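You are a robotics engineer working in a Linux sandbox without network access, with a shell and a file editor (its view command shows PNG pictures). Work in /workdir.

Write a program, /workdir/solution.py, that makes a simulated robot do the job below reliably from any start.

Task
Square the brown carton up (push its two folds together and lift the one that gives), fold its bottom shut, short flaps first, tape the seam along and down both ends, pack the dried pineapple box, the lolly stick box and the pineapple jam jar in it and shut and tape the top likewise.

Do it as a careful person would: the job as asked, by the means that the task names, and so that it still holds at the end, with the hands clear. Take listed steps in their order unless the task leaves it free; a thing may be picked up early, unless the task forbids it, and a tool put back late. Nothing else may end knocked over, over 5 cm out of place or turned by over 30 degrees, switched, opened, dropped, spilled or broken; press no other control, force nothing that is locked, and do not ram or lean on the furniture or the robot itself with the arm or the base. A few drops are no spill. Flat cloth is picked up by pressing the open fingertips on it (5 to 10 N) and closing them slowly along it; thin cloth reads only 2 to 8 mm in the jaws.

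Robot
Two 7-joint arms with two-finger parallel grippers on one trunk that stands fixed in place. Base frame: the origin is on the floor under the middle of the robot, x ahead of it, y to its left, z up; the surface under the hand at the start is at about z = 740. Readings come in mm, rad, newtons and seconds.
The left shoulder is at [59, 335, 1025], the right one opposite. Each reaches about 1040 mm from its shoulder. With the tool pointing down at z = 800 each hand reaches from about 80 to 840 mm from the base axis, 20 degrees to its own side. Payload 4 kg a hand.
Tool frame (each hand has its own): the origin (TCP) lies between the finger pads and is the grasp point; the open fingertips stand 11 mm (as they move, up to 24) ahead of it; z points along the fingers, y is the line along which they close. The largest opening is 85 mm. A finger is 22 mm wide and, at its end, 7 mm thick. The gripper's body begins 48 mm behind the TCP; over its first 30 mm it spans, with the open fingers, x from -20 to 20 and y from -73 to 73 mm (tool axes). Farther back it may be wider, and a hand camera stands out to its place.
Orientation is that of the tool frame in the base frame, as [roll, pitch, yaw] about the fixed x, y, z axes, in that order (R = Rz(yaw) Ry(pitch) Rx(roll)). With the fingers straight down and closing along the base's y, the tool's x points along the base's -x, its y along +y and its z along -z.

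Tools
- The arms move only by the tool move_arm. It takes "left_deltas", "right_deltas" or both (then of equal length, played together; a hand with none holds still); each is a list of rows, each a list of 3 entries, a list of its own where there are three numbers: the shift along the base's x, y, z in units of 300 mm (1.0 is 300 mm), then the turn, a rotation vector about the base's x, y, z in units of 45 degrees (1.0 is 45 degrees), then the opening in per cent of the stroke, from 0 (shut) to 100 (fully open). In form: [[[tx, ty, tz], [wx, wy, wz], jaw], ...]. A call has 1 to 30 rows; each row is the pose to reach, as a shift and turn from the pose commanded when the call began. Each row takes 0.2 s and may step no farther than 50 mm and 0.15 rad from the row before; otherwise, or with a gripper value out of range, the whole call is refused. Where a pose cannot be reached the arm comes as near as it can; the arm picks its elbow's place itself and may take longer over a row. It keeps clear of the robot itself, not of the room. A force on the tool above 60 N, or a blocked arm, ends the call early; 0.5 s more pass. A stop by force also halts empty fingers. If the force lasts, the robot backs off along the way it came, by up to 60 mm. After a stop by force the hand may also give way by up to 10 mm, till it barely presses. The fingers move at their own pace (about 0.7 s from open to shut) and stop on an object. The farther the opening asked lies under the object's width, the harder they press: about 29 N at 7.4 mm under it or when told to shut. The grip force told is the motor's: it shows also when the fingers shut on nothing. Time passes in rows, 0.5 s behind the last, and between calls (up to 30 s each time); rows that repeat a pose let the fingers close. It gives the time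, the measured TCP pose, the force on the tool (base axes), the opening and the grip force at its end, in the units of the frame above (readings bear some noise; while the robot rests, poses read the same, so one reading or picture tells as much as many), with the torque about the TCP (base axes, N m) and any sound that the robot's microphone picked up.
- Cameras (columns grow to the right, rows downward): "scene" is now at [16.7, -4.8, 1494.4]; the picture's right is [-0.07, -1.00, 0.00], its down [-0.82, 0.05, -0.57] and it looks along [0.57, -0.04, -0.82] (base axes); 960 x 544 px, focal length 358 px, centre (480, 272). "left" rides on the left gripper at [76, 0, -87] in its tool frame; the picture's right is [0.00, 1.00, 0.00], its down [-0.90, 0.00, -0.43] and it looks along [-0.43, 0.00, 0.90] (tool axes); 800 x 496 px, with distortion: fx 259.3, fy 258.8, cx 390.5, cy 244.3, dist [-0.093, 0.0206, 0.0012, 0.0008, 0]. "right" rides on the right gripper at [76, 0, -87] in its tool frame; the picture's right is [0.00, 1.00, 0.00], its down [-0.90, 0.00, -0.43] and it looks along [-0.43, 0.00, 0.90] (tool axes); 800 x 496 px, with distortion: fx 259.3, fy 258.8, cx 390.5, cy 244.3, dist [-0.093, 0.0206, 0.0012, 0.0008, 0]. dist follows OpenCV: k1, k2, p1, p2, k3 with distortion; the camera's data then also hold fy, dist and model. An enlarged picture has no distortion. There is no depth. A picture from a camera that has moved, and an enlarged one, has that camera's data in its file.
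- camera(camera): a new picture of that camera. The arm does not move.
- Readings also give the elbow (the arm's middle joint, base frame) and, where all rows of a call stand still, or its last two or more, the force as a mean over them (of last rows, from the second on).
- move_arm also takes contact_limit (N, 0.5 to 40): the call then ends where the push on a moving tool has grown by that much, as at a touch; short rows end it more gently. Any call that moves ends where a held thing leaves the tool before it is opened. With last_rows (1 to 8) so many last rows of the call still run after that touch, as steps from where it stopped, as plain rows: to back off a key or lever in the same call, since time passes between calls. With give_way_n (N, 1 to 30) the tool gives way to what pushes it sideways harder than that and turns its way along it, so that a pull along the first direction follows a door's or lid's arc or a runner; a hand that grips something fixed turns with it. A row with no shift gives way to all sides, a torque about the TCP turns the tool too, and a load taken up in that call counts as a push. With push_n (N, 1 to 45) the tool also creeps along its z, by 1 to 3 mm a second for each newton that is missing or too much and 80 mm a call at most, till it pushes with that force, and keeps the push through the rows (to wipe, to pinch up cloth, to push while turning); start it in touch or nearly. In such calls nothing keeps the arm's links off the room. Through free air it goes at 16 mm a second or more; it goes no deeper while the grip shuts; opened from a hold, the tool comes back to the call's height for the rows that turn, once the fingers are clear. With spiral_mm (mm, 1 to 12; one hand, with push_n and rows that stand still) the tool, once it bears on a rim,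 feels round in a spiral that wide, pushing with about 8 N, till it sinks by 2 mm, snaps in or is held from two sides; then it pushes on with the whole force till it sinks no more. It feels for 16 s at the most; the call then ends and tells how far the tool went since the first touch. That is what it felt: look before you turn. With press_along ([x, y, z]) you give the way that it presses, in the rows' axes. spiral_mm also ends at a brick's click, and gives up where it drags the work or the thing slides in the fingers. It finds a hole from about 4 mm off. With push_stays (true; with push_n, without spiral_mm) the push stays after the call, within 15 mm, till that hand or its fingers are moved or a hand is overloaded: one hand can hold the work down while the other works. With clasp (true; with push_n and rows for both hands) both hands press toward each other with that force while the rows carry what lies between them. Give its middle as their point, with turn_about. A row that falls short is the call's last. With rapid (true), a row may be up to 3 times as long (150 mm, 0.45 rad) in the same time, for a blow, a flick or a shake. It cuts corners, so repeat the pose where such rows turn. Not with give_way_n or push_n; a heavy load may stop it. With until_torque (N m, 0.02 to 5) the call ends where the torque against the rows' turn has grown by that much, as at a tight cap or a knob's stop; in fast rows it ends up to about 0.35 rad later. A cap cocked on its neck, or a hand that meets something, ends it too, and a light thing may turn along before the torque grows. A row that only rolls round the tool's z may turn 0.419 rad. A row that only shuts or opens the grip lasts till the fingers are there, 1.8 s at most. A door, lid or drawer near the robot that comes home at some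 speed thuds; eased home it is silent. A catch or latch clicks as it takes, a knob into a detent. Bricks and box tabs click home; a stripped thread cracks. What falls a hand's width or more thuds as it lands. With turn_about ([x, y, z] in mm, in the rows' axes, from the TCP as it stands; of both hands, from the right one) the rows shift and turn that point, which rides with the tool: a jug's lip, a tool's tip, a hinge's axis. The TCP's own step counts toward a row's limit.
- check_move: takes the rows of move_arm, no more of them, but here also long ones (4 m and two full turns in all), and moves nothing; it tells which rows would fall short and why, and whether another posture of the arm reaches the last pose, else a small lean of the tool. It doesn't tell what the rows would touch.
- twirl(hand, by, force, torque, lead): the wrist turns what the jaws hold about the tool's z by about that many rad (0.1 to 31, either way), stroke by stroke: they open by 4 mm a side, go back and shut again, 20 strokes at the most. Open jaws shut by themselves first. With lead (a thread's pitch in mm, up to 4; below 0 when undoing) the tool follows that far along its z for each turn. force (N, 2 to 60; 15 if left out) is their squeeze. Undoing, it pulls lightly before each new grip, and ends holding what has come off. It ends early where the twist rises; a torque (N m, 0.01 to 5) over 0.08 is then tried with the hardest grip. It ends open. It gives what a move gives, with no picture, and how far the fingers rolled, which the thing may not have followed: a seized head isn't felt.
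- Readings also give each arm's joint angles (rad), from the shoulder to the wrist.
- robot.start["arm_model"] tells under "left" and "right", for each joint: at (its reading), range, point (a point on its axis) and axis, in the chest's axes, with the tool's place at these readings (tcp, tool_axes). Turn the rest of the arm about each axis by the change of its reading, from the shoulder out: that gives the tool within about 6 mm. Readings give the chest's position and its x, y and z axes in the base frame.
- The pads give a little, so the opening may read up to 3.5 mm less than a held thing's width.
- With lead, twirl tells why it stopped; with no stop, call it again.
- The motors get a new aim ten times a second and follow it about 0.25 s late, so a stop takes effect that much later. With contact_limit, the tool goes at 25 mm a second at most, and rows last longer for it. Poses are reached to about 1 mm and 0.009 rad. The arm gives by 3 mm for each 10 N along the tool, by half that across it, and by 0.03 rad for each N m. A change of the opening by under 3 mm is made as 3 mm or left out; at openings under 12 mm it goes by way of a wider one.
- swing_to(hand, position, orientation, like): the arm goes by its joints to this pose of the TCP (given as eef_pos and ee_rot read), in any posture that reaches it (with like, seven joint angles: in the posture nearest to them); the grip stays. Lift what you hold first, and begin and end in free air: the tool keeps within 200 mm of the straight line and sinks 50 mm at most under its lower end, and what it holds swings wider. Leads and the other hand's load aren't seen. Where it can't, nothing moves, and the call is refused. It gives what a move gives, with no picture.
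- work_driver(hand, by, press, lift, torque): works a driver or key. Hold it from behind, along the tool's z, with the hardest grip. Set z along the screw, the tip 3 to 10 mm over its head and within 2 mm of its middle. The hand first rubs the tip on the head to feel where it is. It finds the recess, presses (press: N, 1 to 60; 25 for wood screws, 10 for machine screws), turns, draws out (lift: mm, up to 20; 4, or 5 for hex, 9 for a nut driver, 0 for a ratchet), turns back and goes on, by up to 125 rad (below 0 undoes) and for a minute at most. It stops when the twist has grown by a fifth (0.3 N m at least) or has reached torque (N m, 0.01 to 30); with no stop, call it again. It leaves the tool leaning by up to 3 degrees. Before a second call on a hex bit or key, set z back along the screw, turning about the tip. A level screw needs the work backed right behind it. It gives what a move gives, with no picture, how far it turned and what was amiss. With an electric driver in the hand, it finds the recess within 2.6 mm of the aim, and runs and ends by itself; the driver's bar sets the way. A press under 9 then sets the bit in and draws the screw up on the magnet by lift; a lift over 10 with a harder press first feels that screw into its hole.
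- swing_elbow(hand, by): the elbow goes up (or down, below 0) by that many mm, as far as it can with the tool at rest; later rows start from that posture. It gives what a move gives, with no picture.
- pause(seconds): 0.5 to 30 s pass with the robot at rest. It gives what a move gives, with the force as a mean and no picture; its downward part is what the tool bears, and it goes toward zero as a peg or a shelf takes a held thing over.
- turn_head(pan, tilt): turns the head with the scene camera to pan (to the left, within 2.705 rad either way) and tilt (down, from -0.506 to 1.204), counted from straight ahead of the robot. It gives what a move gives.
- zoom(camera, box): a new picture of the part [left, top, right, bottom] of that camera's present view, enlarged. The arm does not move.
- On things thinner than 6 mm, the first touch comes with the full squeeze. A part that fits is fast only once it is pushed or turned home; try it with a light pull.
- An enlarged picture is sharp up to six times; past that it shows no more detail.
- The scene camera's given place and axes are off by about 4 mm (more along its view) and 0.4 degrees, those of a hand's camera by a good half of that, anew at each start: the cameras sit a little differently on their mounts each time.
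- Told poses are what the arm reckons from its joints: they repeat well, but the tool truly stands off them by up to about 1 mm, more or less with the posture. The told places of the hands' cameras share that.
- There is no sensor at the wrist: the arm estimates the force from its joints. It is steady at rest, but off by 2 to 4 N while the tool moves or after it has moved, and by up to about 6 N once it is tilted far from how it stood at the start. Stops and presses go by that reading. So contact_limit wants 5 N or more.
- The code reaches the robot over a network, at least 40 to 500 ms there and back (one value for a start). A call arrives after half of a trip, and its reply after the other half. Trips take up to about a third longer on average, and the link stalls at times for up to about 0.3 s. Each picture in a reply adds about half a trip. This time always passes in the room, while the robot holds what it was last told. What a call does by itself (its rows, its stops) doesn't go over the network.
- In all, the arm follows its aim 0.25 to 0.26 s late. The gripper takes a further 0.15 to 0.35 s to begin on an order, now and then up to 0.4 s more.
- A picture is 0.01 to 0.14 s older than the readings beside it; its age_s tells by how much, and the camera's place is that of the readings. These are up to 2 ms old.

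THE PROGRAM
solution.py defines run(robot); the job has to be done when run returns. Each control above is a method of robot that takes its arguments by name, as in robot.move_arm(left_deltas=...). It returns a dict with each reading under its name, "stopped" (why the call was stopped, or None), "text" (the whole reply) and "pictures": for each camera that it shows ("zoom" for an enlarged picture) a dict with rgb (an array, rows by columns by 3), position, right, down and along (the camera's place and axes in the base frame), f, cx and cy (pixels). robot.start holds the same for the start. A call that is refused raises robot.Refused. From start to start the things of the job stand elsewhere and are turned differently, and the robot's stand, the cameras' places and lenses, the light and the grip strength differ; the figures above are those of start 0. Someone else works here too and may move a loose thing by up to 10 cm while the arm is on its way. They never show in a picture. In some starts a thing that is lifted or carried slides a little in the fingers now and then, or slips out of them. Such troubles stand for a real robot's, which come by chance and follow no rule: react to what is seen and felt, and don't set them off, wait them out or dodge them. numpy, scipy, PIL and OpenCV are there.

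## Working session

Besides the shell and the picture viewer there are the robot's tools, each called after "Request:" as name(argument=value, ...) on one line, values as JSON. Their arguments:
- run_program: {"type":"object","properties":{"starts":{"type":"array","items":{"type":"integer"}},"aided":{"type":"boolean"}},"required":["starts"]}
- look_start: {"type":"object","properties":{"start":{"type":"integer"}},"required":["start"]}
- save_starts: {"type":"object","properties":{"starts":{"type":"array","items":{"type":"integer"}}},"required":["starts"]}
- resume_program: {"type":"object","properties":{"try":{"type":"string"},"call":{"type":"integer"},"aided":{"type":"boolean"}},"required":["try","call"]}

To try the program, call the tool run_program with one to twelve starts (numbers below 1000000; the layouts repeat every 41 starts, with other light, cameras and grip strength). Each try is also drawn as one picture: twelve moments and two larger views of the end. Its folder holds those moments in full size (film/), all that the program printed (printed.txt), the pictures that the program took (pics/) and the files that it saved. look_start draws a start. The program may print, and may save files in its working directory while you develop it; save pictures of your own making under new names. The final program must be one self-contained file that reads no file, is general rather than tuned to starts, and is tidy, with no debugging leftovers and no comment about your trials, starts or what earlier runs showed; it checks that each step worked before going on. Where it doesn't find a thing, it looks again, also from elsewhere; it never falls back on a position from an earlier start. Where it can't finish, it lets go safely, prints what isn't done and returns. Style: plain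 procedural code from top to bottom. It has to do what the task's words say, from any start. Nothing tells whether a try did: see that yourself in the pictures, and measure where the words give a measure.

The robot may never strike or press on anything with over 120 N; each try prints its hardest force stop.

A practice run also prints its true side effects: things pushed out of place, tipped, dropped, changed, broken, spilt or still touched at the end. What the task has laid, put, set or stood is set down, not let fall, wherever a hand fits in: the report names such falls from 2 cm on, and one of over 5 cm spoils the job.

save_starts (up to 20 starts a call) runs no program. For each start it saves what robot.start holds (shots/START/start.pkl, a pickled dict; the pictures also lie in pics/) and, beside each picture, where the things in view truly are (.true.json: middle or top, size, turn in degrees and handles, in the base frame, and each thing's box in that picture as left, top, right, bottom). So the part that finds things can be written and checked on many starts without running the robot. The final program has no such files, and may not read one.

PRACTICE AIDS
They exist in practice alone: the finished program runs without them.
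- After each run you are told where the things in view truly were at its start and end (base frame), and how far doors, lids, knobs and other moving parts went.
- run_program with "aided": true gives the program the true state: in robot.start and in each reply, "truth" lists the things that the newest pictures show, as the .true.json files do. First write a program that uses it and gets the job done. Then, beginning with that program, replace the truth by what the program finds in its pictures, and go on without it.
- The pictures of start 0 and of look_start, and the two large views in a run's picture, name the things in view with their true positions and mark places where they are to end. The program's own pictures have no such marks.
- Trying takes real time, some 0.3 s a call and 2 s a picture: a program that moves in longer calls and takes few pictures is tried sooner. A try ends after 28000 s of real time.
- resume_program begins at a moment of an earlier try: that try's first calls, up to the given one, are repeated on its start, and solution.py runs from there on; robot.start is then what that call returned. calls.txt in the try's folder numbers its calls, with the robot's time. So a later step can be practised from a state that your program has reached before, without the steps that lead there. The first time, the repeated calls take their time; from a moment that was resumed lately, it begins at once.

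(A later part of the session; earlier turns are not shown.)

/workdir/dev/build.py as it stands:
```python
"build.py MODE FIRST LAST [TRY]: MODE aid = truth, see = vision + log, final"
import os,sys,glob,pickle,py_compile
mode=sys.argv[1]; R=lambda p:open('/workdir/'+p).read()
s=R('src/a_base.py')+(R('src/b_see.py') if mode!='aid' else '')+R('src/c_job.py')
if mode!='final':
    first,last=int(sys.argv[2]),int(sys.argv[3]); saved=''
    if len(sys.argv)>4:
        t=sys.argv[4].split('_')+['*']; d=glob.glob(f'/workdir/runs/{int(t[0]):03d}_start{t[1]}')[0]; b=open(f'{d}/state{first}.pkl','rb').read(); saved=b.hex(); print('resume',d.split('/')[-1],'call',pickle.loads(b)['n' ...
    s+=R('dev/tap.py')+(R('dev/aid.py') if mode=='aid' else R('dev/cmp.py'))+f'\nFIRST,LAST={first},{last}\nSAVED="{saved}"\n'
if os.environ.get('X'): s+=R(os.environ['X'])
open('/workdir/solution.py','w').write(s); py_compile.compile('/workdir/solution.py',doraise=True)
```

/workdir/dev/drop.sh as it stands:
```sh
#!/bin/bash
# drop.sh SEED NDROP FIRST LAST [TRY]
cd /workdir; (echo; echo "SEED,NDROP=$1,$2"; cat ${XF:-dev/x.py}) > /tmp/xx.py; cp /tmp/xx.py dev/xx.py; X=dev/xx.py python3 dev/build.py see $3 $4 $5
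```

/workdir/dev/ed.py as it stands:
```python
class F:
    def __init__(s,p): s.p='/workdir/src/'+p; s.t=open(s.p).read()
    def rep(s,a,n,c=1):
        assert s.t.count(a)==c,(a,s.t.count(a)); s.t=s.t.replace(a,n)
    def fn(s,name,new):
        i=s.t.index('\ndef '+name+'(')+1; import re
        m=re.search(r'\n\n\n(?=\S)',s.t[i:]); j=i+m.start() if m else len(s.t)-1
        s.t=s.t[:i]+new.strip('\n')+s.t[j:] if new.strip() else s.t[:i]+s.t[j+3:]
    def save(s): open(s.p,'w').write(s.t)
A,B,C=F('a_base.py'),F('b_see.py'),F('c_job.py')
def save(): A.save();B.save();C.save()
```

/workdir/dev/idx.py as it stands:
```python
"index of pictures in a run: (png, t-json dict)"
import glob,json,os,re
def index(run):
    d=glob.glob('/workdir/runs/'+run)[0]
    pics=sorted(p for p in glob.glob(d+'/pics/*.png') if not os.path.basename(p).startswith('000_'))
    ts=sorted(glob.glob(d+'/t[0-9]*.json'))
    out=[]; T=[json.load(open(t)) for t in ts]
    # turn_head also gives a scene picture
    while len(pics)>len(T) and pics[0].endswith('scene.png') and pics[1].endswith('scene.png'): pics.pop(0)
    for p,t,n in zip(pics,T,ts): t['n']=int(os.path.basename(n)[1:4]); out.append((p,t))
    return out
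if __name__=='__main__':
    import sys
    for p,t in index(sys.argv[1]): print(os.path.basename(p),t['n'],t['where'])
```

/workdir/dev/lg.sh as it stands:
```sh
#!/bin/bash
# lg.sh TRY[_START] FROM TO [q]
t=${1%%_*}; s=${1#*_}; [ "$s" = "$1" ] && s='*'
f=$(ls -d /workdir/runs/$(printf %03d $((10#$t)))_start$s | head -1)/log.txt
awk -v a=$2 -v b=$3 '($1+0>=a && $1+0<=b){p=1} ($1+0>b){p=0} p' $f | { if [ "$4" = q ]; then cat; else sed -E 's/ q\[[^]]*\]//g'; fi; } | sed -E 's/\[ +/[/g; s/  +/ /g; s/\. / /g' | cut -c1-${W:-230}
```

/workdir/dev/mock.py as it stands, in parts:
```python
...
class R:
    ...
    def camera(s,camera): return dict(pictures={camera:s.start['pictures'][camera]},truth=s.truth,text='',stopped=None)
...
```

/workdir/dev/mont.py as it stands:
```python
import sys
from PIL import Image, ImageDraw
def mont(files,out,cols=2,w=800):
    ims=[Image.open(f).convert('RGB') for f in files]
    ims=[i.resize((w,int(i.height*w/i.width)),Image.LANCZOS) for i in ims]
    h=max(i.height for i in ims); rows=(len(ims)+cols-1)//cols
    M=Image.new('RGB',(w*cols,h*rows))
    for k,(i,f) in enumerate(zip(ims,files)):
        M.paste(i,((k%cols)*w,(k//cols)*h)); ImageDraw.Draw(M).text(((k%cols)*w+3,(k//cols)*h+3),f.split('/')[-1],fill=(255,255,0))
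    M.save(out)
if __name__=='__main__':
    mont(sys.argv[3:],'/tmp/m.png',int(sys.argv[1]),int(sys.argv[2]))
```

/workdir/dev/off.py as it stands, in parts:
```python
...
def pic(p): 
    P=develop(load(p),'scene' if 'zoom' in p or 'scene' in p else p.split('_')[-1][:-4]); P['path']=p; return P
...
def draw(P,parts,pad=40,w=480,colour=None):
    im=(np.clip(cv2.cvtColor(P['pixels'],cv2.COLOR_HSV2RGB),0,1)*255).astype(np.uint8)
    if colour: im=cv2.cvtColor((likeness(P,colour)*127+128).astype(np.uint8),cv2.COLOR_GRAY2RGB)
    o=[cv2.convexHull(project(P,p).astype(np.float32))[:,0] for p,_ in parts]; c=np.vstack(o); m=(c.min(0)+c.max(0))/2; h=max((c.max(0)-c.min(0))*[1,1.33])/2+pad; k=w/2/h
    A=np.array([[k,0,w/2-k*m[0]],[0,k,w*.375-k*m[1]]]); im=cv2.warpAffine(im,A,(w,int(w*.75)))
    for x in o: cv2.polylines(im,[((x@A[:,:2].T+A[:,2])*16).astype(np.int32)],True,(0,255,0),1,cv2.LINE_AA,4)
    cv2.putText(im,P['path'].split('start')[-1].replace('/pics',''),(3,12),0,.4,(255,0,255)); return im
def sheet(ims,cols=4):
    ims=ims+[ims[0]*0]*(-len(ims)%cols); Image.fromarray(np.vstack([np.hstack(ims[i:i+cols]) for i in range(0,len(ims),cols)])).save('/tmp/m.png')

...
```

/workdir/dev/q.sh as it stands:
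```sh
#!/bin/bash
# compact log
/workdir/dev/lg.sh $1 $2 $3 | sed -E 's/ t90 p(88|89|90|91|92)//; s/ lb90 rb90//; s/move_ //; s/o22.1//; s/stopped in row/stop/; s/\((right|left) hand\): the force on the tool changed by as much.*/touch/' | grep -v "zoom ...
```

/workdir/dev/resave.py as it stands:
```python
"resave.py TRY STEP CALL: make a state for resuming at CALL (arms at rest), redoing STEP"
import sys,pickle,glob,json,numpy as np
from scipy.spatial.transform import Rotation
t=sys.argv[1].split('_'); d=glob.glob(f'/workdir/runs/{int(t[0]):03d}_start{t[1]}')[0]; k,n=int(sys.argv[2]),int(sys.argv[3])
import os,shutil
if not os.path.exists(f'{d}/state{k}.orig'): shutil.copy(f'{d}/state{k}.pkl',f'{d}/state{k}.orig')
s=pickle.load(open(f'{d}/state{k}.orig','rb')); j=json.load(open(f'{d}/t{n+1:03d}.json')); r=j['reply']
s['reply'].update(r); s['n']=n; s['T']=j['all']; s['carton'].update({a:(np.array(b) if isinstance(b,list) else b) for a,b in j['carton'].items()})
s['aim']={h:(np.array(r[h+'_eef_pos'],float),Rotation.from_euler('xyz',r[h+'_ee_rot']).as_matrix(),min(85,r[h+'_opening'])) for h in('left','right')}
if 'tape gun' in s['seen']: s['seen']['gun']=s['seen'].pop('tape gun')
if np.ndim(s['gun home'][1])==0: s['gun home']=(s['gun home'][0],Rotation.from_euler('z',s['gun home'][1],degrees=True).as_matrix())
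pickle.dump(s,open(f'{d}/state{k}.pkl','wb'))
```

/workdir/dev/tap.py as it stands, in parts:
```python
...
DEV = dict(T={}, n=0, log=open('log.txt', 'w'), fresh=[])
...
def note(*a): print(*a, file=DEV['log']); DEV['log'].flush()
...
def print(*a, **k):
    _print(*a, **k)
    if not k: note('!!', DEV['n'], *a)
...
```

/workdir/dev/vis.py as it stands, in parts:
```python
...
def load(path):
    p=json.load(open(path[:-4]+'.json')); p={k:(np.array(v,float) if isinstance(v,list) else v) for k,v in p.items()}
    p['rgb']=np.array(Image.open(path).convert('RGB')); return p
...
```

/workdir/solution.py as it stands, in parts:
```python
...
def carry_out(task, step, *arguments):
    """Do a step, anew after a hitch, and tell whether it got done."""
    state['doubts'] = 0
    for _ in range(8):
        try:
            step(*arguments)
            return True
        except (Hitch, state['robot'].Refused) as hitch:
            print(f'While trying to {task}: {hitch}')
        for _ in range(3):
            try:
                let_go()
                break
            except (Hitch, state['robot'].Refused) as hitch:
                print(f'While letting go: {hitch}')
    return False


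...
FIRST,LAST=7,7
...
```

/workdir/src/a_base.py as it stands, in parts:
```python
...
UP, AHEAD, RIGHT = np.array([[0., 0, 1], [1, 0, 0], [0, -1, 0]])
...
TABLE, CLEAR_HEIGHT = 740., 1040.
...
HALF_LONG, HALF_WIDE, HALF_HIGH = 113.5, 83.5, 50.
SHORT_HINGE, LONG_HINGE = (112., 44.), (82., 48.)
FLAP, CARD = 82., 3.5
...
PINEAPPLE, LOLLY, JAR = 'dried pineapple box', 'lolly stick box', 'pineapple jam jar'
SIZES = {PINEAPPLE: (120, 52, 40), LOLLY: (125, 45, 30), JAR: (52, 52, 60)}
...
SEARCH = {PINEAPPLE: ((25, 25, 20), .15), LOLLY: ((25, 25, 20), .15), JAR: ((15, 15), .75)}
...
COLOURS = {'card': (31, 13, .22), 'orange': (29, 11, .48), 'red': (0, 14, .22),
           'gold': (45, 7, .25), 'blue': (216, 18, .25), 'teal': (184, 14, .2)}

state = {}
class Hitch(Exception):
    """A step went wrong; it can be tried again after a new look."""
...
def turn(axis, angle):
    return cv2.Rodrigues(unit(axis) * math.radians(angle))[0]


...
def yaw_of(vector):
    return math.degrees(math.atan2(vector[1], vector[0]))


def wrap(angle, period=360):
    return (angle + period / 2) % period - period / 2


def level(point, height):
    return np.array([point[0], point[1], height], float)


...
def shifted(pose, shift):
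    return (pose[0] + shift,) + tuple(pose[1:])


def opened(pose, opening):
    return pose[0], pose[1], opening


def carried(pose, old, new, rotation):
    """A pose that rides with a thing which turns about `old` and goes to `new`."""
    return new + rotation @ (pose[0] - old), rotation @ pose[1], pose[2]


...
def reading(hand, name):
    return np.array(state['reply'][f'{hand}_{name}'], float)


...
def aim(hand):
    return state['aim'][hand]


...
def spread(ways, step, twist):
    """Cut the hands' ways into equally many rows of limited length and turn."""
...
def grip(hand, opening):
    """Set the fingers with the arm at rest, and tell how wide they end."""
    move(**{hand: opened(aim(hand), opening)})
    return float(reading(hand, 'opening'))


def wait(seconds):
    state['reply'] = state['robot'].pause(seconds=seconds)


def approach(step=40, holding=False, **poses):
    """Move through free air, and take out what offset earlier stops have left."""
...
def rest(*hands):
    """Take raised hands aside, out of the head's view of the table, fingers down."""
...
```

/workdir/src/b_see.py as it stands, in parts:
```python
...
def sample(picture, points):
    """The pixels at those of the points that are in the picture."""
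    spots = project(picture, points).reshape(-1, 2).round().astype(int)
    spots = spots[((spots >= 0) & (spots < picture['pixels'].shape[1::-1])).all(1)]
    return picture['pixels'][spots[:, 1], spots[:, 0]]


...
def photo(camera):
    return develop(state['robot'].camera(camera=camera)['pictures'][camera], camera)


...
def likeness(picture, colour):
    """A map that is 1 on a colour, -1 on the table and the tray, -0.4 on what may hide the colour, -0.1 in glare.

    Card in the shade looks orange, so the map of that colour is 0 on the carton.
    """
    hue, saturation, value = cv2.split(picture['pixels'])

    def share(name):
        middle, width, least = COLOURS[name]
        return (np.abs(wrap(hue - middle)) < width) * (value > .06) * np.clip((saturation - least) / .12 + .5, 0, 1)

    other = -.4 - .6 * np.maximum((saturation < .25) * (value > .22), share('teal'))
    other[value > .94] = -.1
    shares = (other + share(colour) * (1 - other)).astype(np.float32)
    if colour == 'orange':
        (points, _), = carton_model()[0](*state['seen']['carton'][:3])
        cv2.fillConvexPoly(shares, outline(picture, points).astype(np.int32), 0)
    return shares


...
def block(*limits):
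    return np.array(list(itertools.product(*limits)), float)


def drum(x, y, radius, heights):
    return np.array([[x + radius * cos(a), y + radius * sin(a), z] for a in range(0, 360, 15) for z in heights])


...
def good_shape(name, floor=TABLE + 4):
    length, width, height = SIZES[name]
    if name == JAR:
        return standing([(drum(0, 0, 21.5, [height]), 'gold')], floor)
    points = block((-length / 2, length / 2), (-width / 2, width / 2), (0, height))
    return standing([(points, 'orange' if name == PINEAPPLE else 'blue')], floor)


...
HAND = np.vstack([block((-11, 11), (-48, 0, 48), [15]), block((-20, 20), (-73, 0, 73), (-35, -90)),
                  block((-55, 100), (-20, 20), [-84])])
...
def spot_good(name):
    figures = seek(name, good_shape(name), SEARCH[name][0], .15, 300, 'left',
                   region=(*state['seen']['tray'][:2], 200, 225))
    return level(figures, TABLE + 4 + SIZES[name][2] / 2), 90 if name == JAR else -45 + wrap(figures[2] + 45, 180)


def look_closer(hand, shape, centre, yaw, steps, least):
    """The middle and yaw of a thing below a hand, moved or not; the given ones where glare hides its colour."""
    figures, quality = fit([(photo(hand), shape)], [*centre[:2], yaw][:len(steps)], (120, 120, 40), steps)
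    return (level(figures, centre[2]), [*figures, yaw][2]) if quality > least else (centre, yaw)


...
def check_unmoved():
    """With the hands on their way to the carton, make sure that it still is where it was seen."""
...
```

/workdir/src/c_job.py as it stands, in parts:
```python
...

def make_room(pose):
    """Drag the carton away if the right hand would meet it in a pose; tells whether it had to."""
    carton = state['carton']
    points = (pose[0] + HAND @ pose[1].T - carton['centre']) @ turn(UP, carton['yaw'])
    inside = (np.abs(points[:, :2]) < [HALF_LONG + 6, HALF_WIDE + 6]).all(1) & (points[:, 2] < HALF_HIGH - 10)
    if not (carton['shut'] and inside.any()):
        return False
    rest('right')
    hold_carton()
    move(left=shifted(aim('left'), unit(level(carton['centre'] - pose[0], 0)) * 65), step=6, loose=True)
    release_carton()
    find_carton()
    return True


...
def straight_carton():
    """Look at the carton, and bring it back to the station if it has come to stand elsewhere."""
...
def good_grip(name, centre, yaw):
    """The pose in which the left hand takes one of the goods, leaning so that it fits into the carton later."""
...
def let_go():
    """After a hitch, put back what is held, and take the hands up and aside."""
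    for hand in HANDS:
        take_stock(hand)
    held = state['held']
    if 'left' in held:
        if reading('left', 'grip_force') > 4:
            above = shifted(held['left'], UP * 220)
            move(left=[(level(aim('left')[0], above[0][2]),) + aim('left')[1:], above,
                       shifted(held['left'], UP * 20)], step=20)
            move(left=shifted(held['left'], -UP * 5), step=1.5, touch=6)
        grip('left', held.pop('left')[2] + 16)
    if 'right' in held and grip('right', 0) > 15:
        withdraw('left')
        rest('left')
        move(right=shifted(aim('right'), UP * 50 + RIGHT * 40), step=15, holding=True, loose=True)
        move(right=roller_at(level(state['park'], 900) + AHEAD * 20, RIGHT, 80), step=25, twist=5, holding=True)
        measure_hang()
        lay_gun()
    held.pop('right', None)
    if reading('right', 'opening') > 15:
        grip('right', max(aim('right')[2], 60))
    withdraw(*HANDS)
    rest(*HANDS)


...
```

```bash
cd /workdir && python3 - <<'EOF'
s=open('dev/idx.py').read()
s=s.replace("startswith('000_'))","startswith('000_')); num=lambda p:int(re.search(r'\\d+',os.path.basename(p)).group()); pics.sort(key=num)").replace("'/t[0-9]*.json'))","'/t[0-9]*.json'),key=num)").replace("int(os.path.basename(n)[1:4])","num(n)")
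open('dev/idx.py','w').write(s)
EOF
python3 /tmp/t5.py 059_start101; python3 - <<'EOF'
exec(open('/workdir/dev/off.py').read())
ims=[]
for run in ('053_start101','053_start102','053_start104'):
    I=index(run); 
    for p,t in I:
        if 'left' in p[-9:] and 'pack' in t['where'][-1]: ims.append(p)
print(' '.join(ims))
import os; os.system('python3 /workdir/dev/mont.py 3 500 '+' '.join(ims))
EOF
```

```text
059_start101 448 [544.0, -342.0, 789.0] -107.0 90 err [1.9 2.5 5.1] handle [1.4 1.5 0.4] w [0.96, -0.29, -0.03] [-0.06, 0.72, 0.67]
/workdir/runs/053_start101/pics/278_left.png /workdir/runs/053_start101/pics/297_left.png /workdir/runs/053_start101/pics/317_left.png /workdir/runs/053_start102/pics/276_left.png /workdir/runs/053_start102/pics/296_left.png /workdir/runs/053_start102/pics/316_left.png /workdir/runs/053_start104/pics/287_left.png /workdir/runs/053_start104/pics/307_left.png /workdir/runs/053_start104/pics/327_left.png
```

View /tmp/m.png

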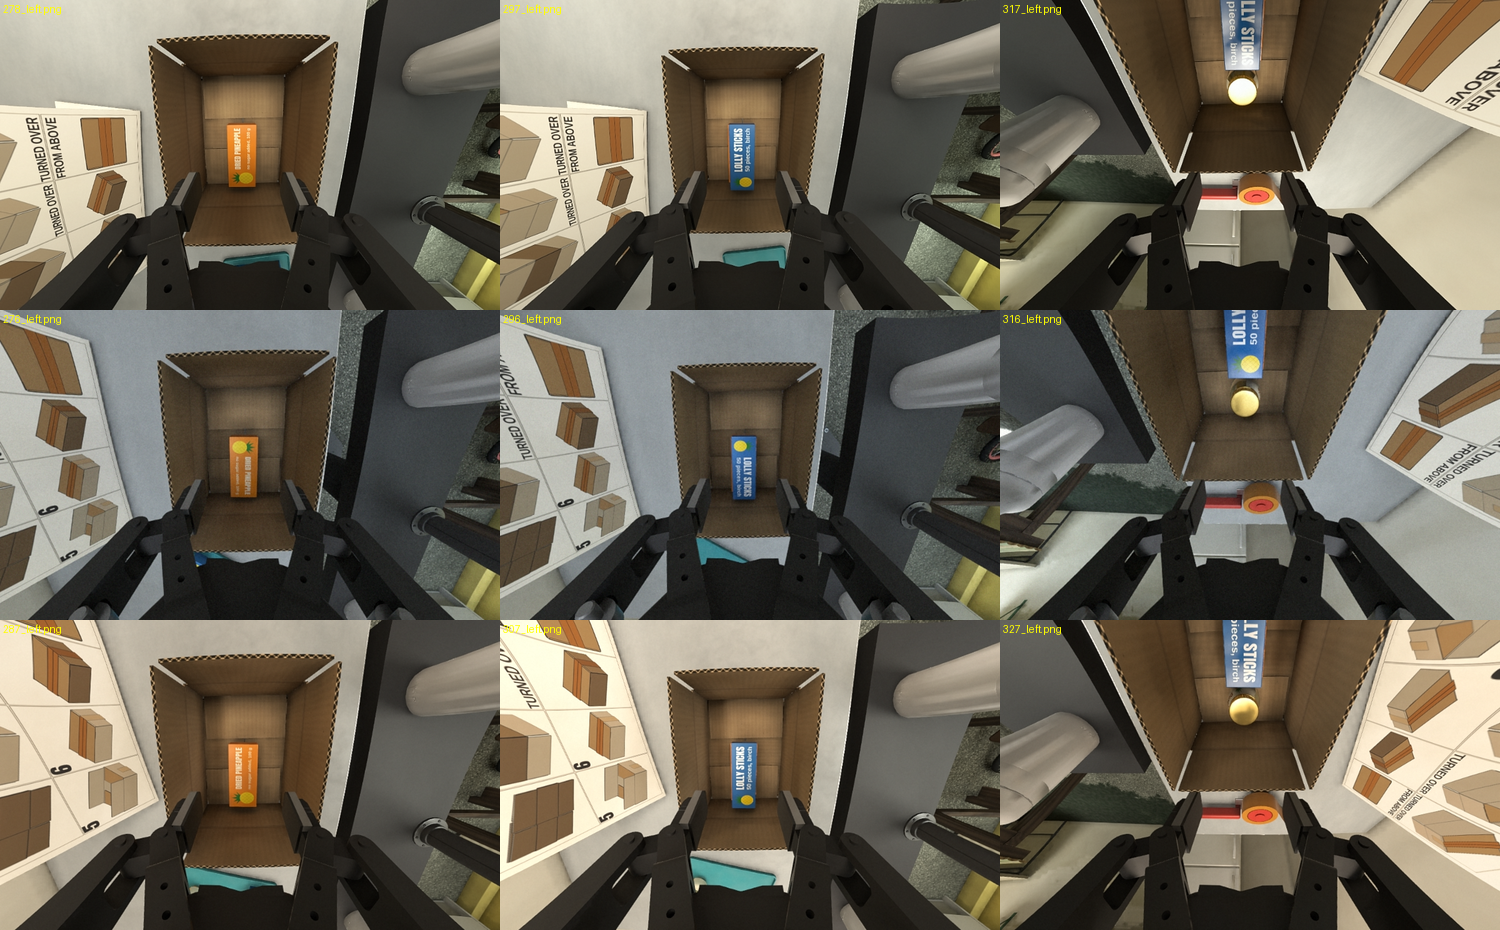

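```bash
cd /workdir && cat > /tmp/t6.py <<'EOF'
exec(open('/workdir/dev/off.py').read())
ims=[]
for s in (101,102,103,104,105):
    I=index(f'053_start{s}'); L=[(p,t) for p,t in I if 'left' in p[-9:] and 'pack' in t['where'][-1]]
    p,t=L[0]; P=pic(p); g=np.array(t['all'][PINEAPPLE]['centre'])
    f=lambda pts:np.percentile(sample(P,pts),[15,50,85],axis=0).T.round(2).tolist()
    print(s,'box',f(g+block(range(-22,23,3),range(-55,56,4),[20]))[1:],'floor',f(g+block((-60,-50,-40,40,50,60),range(-130,50,4),[-20]))[1:],'wall',f(g+block((-76,76),range(-130,50,4),range(0,60,5)))[1:])
    J=[(p,t) for p,t in I if 'look_closer' in t['where'][-1] and 'pack' in t['where'][0]][-1]; Z=[(p,t) for p,t in I if 'zoom' in p and 'spot_good' in t['where'][0]][-1]
    for p,t in (Z,J):
        P=pic(p); g=np.array(t['all'][JAR]['centre']); ims.append(draw(P,[(g+drum(0,0,26,(-30,30)),0)],w=280,pad=30))
sheet(ims,5)
EOF
python3 /tmp/t6.py
```

```text
101 box [[0.48, 0.79, 0.88], [0.6, 0.79, 0.91]] floor [[0.39, 0.4, 0.42], [0.4, 0.49, 0.57]] wall [[0.48, 0.55, 0.58], [0.19, 0.26, 0.3]]
102 box [[0.53, 0.75, 0.83], [0.54, 0.65, 0.78]] floor [[0.38, 0.4, 0.43], [0.27, 0.32, 0.43]] wall [[0.42, 0.45, 0.52], [0.17, 0.25, 0.3]]
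103 box [[0.5, 0.73, 0.81], [0.55, 0.64, 0.77]] floor [[0.4, 0.41, 0.44], [0.3, 0.35, 0.43]] wall [[0.41, 0.45, 0.56], [0.18, 0.25, 0.3]]
104 box [[0.42, 0.78, 0.86], [0.64, 0.76, 0.86]] floor [[0.4, 0.41, 0.45], [0.32, 0.39, 0.47]] wall [[0.42, 0.47, 0.54], [0.21, 0.28, 0.34]]
105 box [[0.48, 0.79, 0.89], [0.5, 0.61, 0.76]] floor [[0.39, 0.4, 0.42], [0.26, 0.32, 0.4]] wall [[0.38, 0.41, 0.52], [0.18, 0.26, 0.34]]
```

View /tmp/m.png

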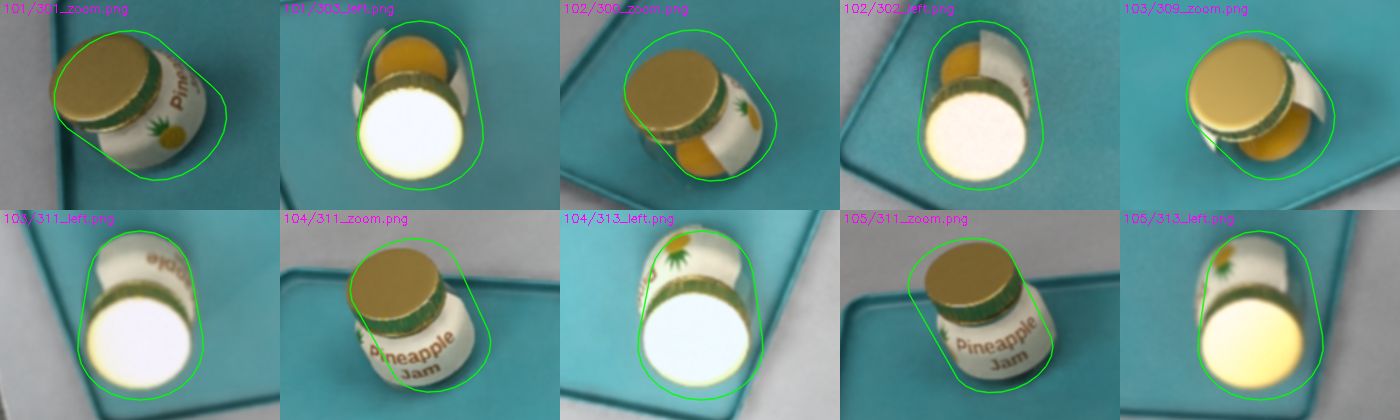

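```bash
cd /workdir && grep -n "^== 1[0-3]" runs/053_start101/log.txt | cut -c1-80; cat > dev/xg.py <<'EOF'

# ---- deliberate drops of the goods, to practise the recovery
import random
_move = move
DROP = dict(plan=[], rows=0)
def goods_status(): return ' '.join(f"{n[:3]}{np.array(DEV['T'][n]['centre']).astype(int)}y{DEV['T'][n]['yaw']:.0f}t{DEV['T'][n]['tilt']}" for n in SIZES if n in DEV['T'])
def move(left=None, right=None, step=40, **k):
    k['step'] = step
    if DROP['plan'] and left is not None and 'left' in state['held'] and k.get('holding'):
        phase, share = DROP['plan'][0]; DROP['rows'] += 1
        if DROP['rows'] == phase:
            rows = spread({'left': left if isinstance(left, list) else [left]}, step, k.get('twist', 7.5))['left']; n = max(1, int(len(rows) * share)); o = aim('left')[2]
            _move(left=rows[:n] + [opened(p, o + 14) for p in (rows[n:] + rows[-1:] * 3)[:3]], **{**k, 'holding': False, 'touch': None, 'step': step * 1.01}); wait(1); _move(left=opened(aim('left'), o))
            DROP['plan'].pop(0); DROP['rows'] = 0; at = aim('left')[0]; state['robot'].camera(camera='left'); note(DEV['n'], 'DROP', phase, share, at, goods_status())
            raise Hitch('dropped on purpose')
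    return _move(left, right, **k)
_carry = carry_out
def carry_out(task, step, *a):
    if step is pack: DROP.update(plan=list(PLAN[a[0][:3]]), rows=0)
    r = _carry(task, step, *a); DROP['plan'] = []
    if step is pack: note('PACKED' if r else 'FAILED', a[0], goods_status())
    return r or step is pack
EOF
cat > dev/dropg.sh <<'EOF'
#!/bin/bash
# dropg.sh PLAN FIRST LAST [TRY]
cd /workdir; (echo; echo "PLAN=$1"; cat dev/xg.py) > dev/xx.py; X=dev/xx.py python3 dev/build.py see $2 $3 $4
EOF
chmod +x dev/dropg.sh; python3 - <<'EOF'
import pickle; s=pickle.load(open('/workdir/runs/053_start101/state10.pkl','rb')); print(s['n'])
EOF
```

```text
246:== 10 pack the dried pineapple box call 218 t562 C[ 429. -200.  790.] y90 t9
265:== 11 pack the lolly stick box call 237 t603 C[ 429. -200.  790.] y90 t90 p8
283:== 12 pack the pineapple jam jar call 255 t645 C[ 429. -200.  790.] y90 t90 
304:== 13 fold the top shut call 276 t693 C[ 429. -200.  790.] y90 t90 p88 bb90 
218
```

```bash
cd /workdir && python3 dev/resave.py 053_101 10 218 && dev/dropg.sh "{'dri':[(1,.6),(1,1.),(2,.25),(3,.1)],'lol':[(1,.6),(1,1.),(2,.25),(2,.9)],'pin':[(1,.6),(1,1.),(2,.25),(3,.1)]}" 10 12 053_101 && sed -i 's/^    for _ in range(8):$/    for _ in range(5):/' solution.py
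```

```text
resume 053_start101 call 218
```

Request:
resume_program(try="053_start101", call=218, aided=true)

```text
start 101: the program ran to its end; ended at 757 s after 94 calls; force stops 3, the hardest at 85 N; side effects: none; picture: runs/061_start101/film.png
truly, at the start (base frame, mm): brown carton middle [406.0, -38.0, 742.0], turned -105.0 degrees; dried pineapple box middle [376.0, 261.0, 764.0], turned 9.0 degrees; brown carton inside top [366.0, -27.0, 823.0], turned -105.0 degrees; lolly stick box middle [389.0, 177.0, 759.0], turned 9.0 degrees; pineapple jam jar middle [364.0, 340.0, 774.0], turned 9.0 degrees; brown carton back top flap middle [450.0, -216.0, 751.0], turned to 0.0 degrees (shut 90.0, open 0.0); brown carton front top flap middle [492.0, -61.0, 742.0], turned to 0.0 degrees (shut 90.0, open 0.0); brown carton left top flap middle [496.0, -31.0, 748.0], turned to 0.0 degrees (shut 90.0, open 0.0); brown carton back wall middle [364.0, -192.0, 751.0], turned to 178.0 degrees (shut 90.0, open 0.0); brown carton left wall middle [414.0, -9.0, 748.0], turned to 2.0 degrees (shut 90.0, open 0.0); carton leaflet middle [760.0, -52.0, 873.0], turned -98.0 degrees; brown carton back bottom flap middle [279.0, -169.0, 751.0], turned to 0.0 degrees (shut 90.0, open 0.0); teal goods tray middle [377.0, 256.0, 745.0], turned 9.0 degrees; brown carton front bottom flap middle [321.0, -15.0, 742.0], turned to 0.0 degrees (shut 90.0, open 0.0); brown carton left bottom flap middle [332.0, 13.0, 748.0], turned to 0.0 degrees (shut 90.0, open 0.0); red tape gun middle [440.0, -447.0, 769.0], turned 17.0 degrees
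truly, at the end (base frame, mm): brown carton middle [428.0, -535.0, 743.0], turned 53.0 degrees; dried pineapple box middle [376.0, 261.0, 764.0], turned 9.0 degrees; lolly stick box middle [389.0, 177.0, 759.0], turned 9.0 degrees; pineapple jam jar middle [364.0, 340.0, 774.0], turned 9.0 degrees; brown carton back wall middle [426.0, -532.0, 906.0], turned to 90.4 degrees (shut 90.0, open 0.0); brown carton back top flap middle [357.0, -480.0, 892.0], turned to 17.6 degrees (shut 90.0, open 0.0); brown carton back bottom flap middle [465.0, -562.0, 867.0], turned to 90.2 degrees (shut 90.0, open 0.0); brown carton right wall middle [494.0, -444.0, 825.0], turned to 89.6 degrees (shut 90.0, open 0.0); brown carton right top flap middle [427.0, -393.0, 823.0], turned to -0.0 degrees (shut 90.0, open 0.0); brown carton right bottom flap middle [505.0, -503.0, 826.0], turned to 89.9 degrees (shut 90.0, open 0.0); brown carton left bottom flap middle [420.0, -617.0, 825.0], turned to 89.9 degrees (shut 90.0, open 0.0); brown carton left wall middle [360.0, -623.0, 825.0], turned to 89.6 degrees (shut 90.0, open 0.0); brown carton front bottom flap middle [466.0, -563.0, 785.0], turned to 90.2 degrees (shut 90.0, open 0.0); brown carton left top flap middle [292.0, -572.0, 823.0], turned to -0.0 degrees (shut 90.0, open 0.0); brown carton front top flap middle [357.0, -482.0, 742.0], turned to 1.3 degrees (shut 90.0, open 0.0); red tape gun middle [471.0, -628.0, 769.0], turned 17.0 degrees
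truly, parts that move: brown carton back top flap turns from 90 (shut) to 0 (open) degrees: 0 at the start, -0.2 to 37.9 on the way, 17.6 at the end; brown carton front top flap turns from 90 (shut) to 0 (open) degrees: 0 at the start, -1.1 to 3.7 on the way, 1.3 at the end; brown carton left top flap turns from 90 (shut) to 0 (open) degrees: 0 at the start, 0 to 0 on the way, -0 at the end; brown carton back wall turns from 90 (shut) to 0 (open) degrees: 178 at the start, 49.9 to 178 on the way, 90.4 at the end; brown carton left wall turns from 90 (shut) to 0 (open) degrees: 2 at the start, 2 to 130.1 on the way, 89.6 at the end; brown carton back bottom flap turns from 90 (shut) to 0 (open) degrees: 0 at the start, 0 to 90.3 on the way, 90.2 at the end; brown carton front bottom flap turns from 90 (shut) to 0 (open) degrees: 0 at the start, 0 to 90.4 on the way, 90.2 at the end; brown carton left bottom flap turns from 90 (shut) to 0 (open) degrees: 0 at the start, 0 to 93.6 on the way, 89.9 at the end
While trying to pack the dried pineapple box: out of reach
While trying to pack the dried pineapple box: out of reach
While trying to pack the dried pineapple box: out of reach
While trying to pack the dried pineapple box: out of reach
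While trying to pack the dried pineapple box: out of reach
While trying to pack the lolly stick box: out of reach
While trying to pack the lolly stick box: out of reach
While trying to pack the lolly stick box: out of reach
While trying to pack the lolly stick box: out of reach
While trying to pack the lolly stick box: out of reach
While trying to pack the pineapple jam jar: out of reach
While trying to pack the pineapple jam jar: out of reach
While trying to pack the pineapple jam jar: out of reach
While trying to pack the pineapple jam jar: out of reach
While trying to pack the pineapple jam jar: out of reach
== end 312 756.7 C[ 427.  -533.5  824.5] y53 t1 p90 bb90 bt18 fb90 lb90 rb90
```

```bash
cd /workdir && dev/q.sh 061 218 235 | cut -c1-200 | head -20; grep -n "" runs/061_start101/calls.txt | sed -n '150,222p' | awk '{printf "%s %s %s | ", $1,$2,$4}' | cut -c1-1500; echo; grep -n "" runs/053_start101/calls.txt | sed -n '216,219p'
```

```text
219 FIT pack find_carton [609.8 -96.3 -165.2] q-0.60 err[182.8 437.2 -38.2]
220 FIT find_carton anywhere [393.7 -507.6 -127.5] q0.94 err[-33.3 25.9 -0.5]
221 FIT pack find_carton [391.8 -507.3 -126.5] q0.95 err[-35.2 26.2 0.5]
222 FIT swivel find_carton [391.9 -507 -126.8] q0.95 err[-35.1 26.5 0.2]
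223 t548 swivel:1054 C[427 -533.5 824.5] y53 t1 p90 bb90 bt18 fb90 |l [453 -280 988] F[1 -1 0] o60.0/0 |r [353 -561 1030] F[0 -1 -1] o60.0/0 left hand out of reach, appro
!! 223 While trying to pack the dried pineapple box: out of reach
224 t549 let_go:1287 C[427 -533.5 824.5] y53 t1 p90 bb90 bt18 fb90 |r [353 -561 1030] F[0 0 0] o60.5/0
225 t550 withdraw:265 C[427 -533.5 824.5] y53 t1 p90 bb90 bt18 fb90 |l [455 -276 1000] F[1 -1 0] o60.0/0 |r [352 -564 1059] F[2 0 -2] o60.5/0 left hand out of reach, appr
229 FIT pack find_carton [391.9 -507 -126.8] q0.95 err[-35.1 26.5 0.2]
230 FIT swivel find_carton [391.9 -507 -126.8] q0.95 err[-35.1 26.5 0.2]
231 t568 swivel:1054 C[427 -533.5 824.5] y53 t1 p90 bb90 bt18 fb90 |l [478 -270 1000] F[0 -1 0] o60.0/0 |r [312 -614 997] F[1 1 0] o60.5/0 left hand out of reach, approac
!! 231 While trying to pack the dried pineapple box: out of reach
232 t569 let_go:1287 C[427 -533.5 824.5] y53 t1 p90 bb90 bt18 fb90 |r [312 -614 997] F[1 0 0] o60.5/0
233 t570 withdraw:265 C[427 -533.5 824.5] y53 t1 p90 bb90 bt18 fb90 |l [478 -265 1014] F[2 -1 0] o60.0/0 |r [309 -619 1026] F[-1 0 -2] o60.5/0 left hand out of reach, app
235 FIT pack find_carton [391.9 -507.3 -126.5] q0.95 err[-35.1 26.2 0.5]
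150:150 394.0 swing_to | 151:151 396.3 swing_to | 152:152 396.5 zoom | 153:153 396.9 zoom | 154:154 397.3 zoom | 155:155 399.6 move_arm | 156:156 399.8 camera | 157:157 402.0 move_arm | 158:158 403.1 move_arm | 159:159 408.8 move_arm | 160:160 410.4 move_arm | 161:161 417.1 move_arm | 162:162 418.7 move_arm | 163:163 420.6 move_arm | 164:164 426.4 move_arm | 165:165 426.6 camera | 166:166 427.1 zoom | 167:167 431.2 move_arm | 168:168 431.4 zoom | 169:169 434.5 move_arm | 170:170 437.1 move_arm | 171:171 437.3 camera | 172:172 441.5 move_arm | 173:173 445.8 move_arm | 174:174 447.3 move_arm | 175:175 452.3 move_arm | 176:176 455.9 move_arm | 177:177 459.7 move_arm | 178:178 461.2 move_arm | 179:179 464.0 move_arm | 180:180 469.3 move_arm | 181:181 471.8 move_arm | 182:182 476.1 move_arm | 183:183 479.4 move_arm | 184:184 486.0 move_arm | 185:185 488.3 move_arm | 186:186 490.0 move_arm | 187:187 492.2 move_arm | 188:188 494.1 move_arm | 189:189 494.4 camera | 190:190 495.9 move_arm | 191:191 496.1 zoom | 192:192 496.6 zoom | 193:193 500.8 move_arm | 194:194 500.9 zoom | 195:195 504.0 move_arm | 196:196 505.1 move_arm | 197:197 508.1 move_arm | 198:198 509.0 move_arm | 199:199 509.9 move_arm | 200:200 511.3 move_arm | 201:201 512.4 move_arm | 202:202 513.4 move_arm | 203:203 514.4 move_arm | 204:204 514.6 zoom | 205:205 515.0 zoom | 206:206 519.5 move_arm | 207:207 519.7 zoom | 208:208 522.7 move_arm | 209:209 524.8 move_arm | 210:210 526.6 move_arm | 211:211 529.0 move_arm | 21

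216:216 560.0 s move_arm
217:217 561.8 s swing_to
218:218 562.1 s zoom
219:219 562.5 s zoom
```

View /workdir/runs/061_start101/film.png

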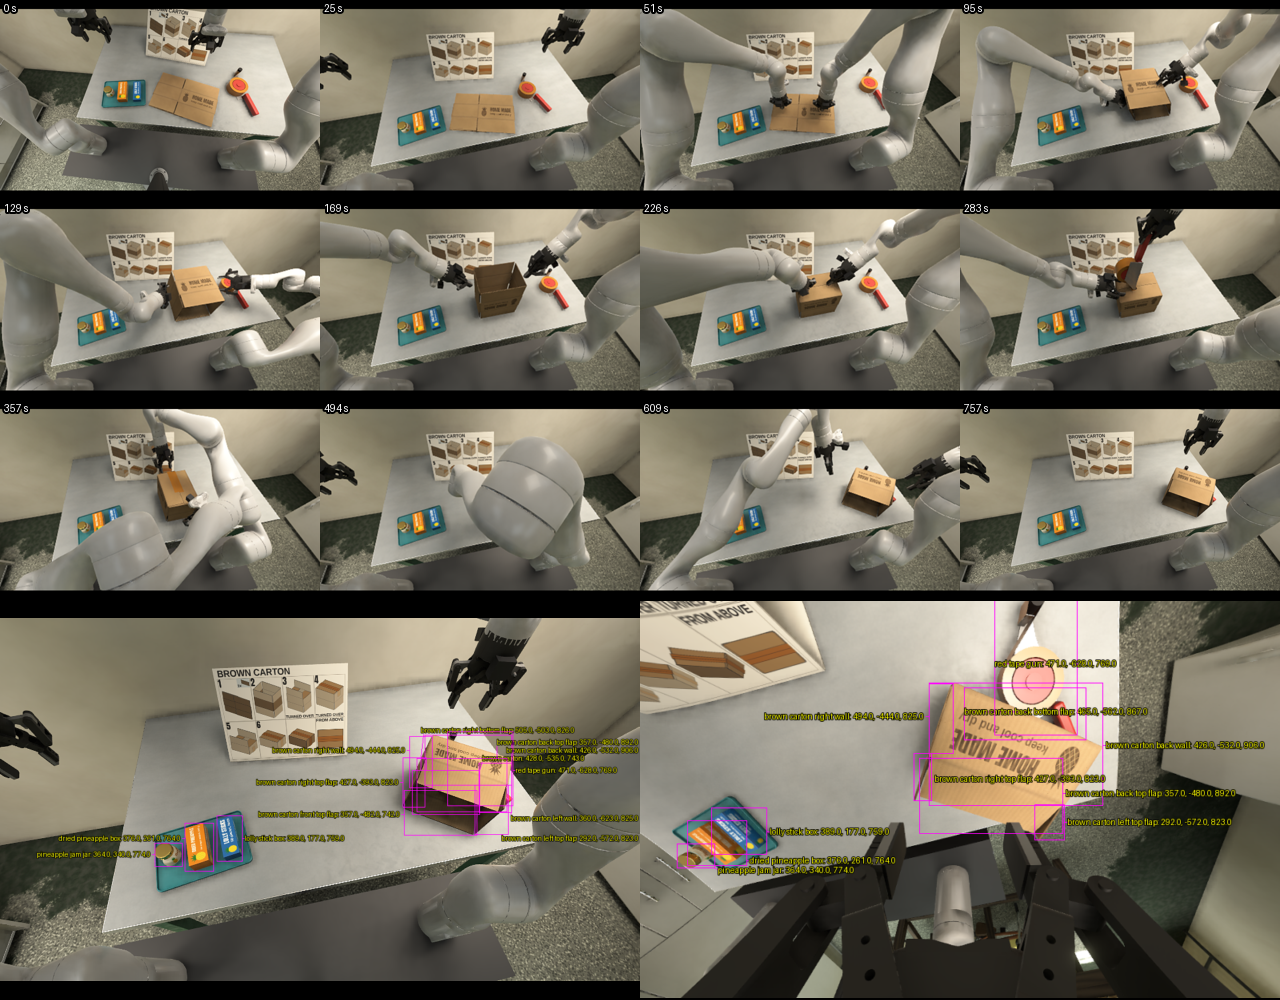

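```bash
cd /workdir && cat > /tmp/e.py <<'EOF'
exec(open('/workdir/dev/ed.py').read())
B.rep('''    Card in the shade looks orange, so the map of that colour is 0 on the carton.
''','''    On the carton the maps of the goods' colours are 0: card in the shade looks orange.
''')
B.rep("    if colour == 'orange':\n","    if colour in ('orange', 'blue', 'gold'):\n")
B.rep("""'teal': (184, 14, .2)}""","""'teal': (184, 14, .2)}""",0)
C.rep('''def make_room(pose):
    """Drag the carton away if the right hand would meet it in a pose; tells whether it had to."""
    carton = state['carton']
    points = (pose[0] + HAND @ pose[1].T - carton['centre']) @ turn(UP, carton['yaw'])
    inside = (np.abs(points[:, :2]) < [HALF_LONG + 6, HALF_WIDE + 6]).all(1) & (points[:, 2] < HALF_HIGH - 10)
    if not (carton['shut'] and inside.any()):
        return False
''','''def in_carton(points, top):
    """Whether any of the points lies within the carton's outline, lower than `top` above its middle."""
    carton = state['carton']
    points = np.atleast_2d(points - carton['centre']) @ turn(UP, carton['yaw'])
    return ((np.abs(points[:, :2]) < [HALF_LONG + 6, HALF_WIDE + 6]).all(1) & (points[:, 2] < top)).any()


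def make_room(pose):
    """Drag the shut carton away if the right hand would meet it in a pose; tells whether it had to."""
    carton = state['carton']
    if not (carton['shut'] and in_carton(pose[0] + HAND @ pose[1].T, HALF_HIGH - 10)):
        return False
''')
C.fn('pack','''
def take_good(name, centre, yaw):
    """Shut the left hand on one of the goods where it was spotted; gives its middle and yaw."""
    _, width, height = SIZES[name]
    for _ in range(3):
        pose = good_grip(name, centre, yaw)
        if in_carton(pose[0] + HAND @ pose[1].T, SHORT_HINGE[1] + FLAP):
            raise Hitch(f'the {name} lies too close to the carton')
        approach(left=[shifted(pose, UP * 200), shifted(pose, UP * 130)])
        before, (centre, yaw) = centre, look_closer('left', good_shape(name), centre, yaw, *SEARCH[name])
        if np.linalg.norm(centre - before) < 15:
            break
    pose = good_grip(name, centre, yaw)
    move(left=shifted(pose, UP * 55), step=25)
    if move(left=pose, step=8, touch=10) and aim('left')[0][2] > pose[0][2] + 6:
        raise Hitch(f'the fingers met the {name} on their way down')
    # A box that has fallen on its side is narrower.
    for size in [width] if name == JAR else [width, height]:
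        if abs(grip('left', size - 4) - size) < 4 and reading('left', 'grip_force') > 4:
            state['held']['left'] = aim('left')
            return centre, yaw
    raise Hitch(f'the {name} is not between the fingers')


def pack(name):
    """Take one of the goods from where it is and set it down in the carton.

    The boxes go lengthwise in the left end, one on the other, and the jar in the right end.
    """
    _, width, height = SIZES[name]
    along, floor = {PINEAPPLE: (-38, 0), LOLLY: (-37, SIZES[PINEAPPLE][2]), JAR: (61, 0)}[name]
    straight_carton()
    try:
        centre, yaw = spot_good(name)
    except Hitch:
        if not state.pop('lost over carton', False):
            raise
        print(f'The {name} has slipped into the carton.')
        return
    state['lost over carton'] = False
    centre, yaw = take_good(name, centre, yaw)
    pose = aim('left')
    clear = TABLE + 2 * HALF_HIGH + FLAP + 22 + height / 2
    move(left=carried(pose, centre, level(centre, clear), np.eye(3)), step=20, holding=True)
    middle, ex, _ = straight_carton()
    rotation = turn(UP, wrap(yaw_of(-ex if name == JAR else ex) - yaw))
    spot = level(middle + ex * along, TABLE + 2 * CARD + 1 + floor + height / 2)
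    approach(left=carried(pose, centre, level(spot, clear), rotation), step=25, holding=True)
    check_unmoved()
    if move(left=carried(pose, centre, spot + UP * 20, rotation), step=5, touch=8, holding=True):
        raise Hitch(f'the {name} does not go in')
    move(left=carried(pose, centre, spot - UP * 8, rotation), step=1.5, touch=6, holding=True)
    grip('left', width + 10)
    del state['held']['left']
    move(left=shifted(aim('left'), UP * 190), step=20)
    photo('left')
    rest('left')
''')
C.rep('''            move(left=shifted(held['left'], -UP * 5), step=1.5, touch=6)
        grip('left', held.pop('left')[2] + 16)
''','''            move(left=shifted(held['left'], -UP * 5), step=1.5, touch=6)
        state['lost over carton'] = in_carton(aim('left')[0], np.inf)
        grip('left', held.pop('left')[2] + 16)
        move(left=(level(aim('left')[0], CLEAR_HEIGHT), *aim('left')[1:]), step=20, loose=True)
''')
save()
EOF
python3 /tmp/e.py && dev/dropg.sh "{'dri':[(1,.6),(1,1.),(2,.25),(3,.1)],'lol':[(1,.6),(1,1.),(2,.25),(2,.95)],'pin':[(1,.6),(1,1.),(2,.25),(3,.1)]}" 0 13
```

```text
(no output)
```

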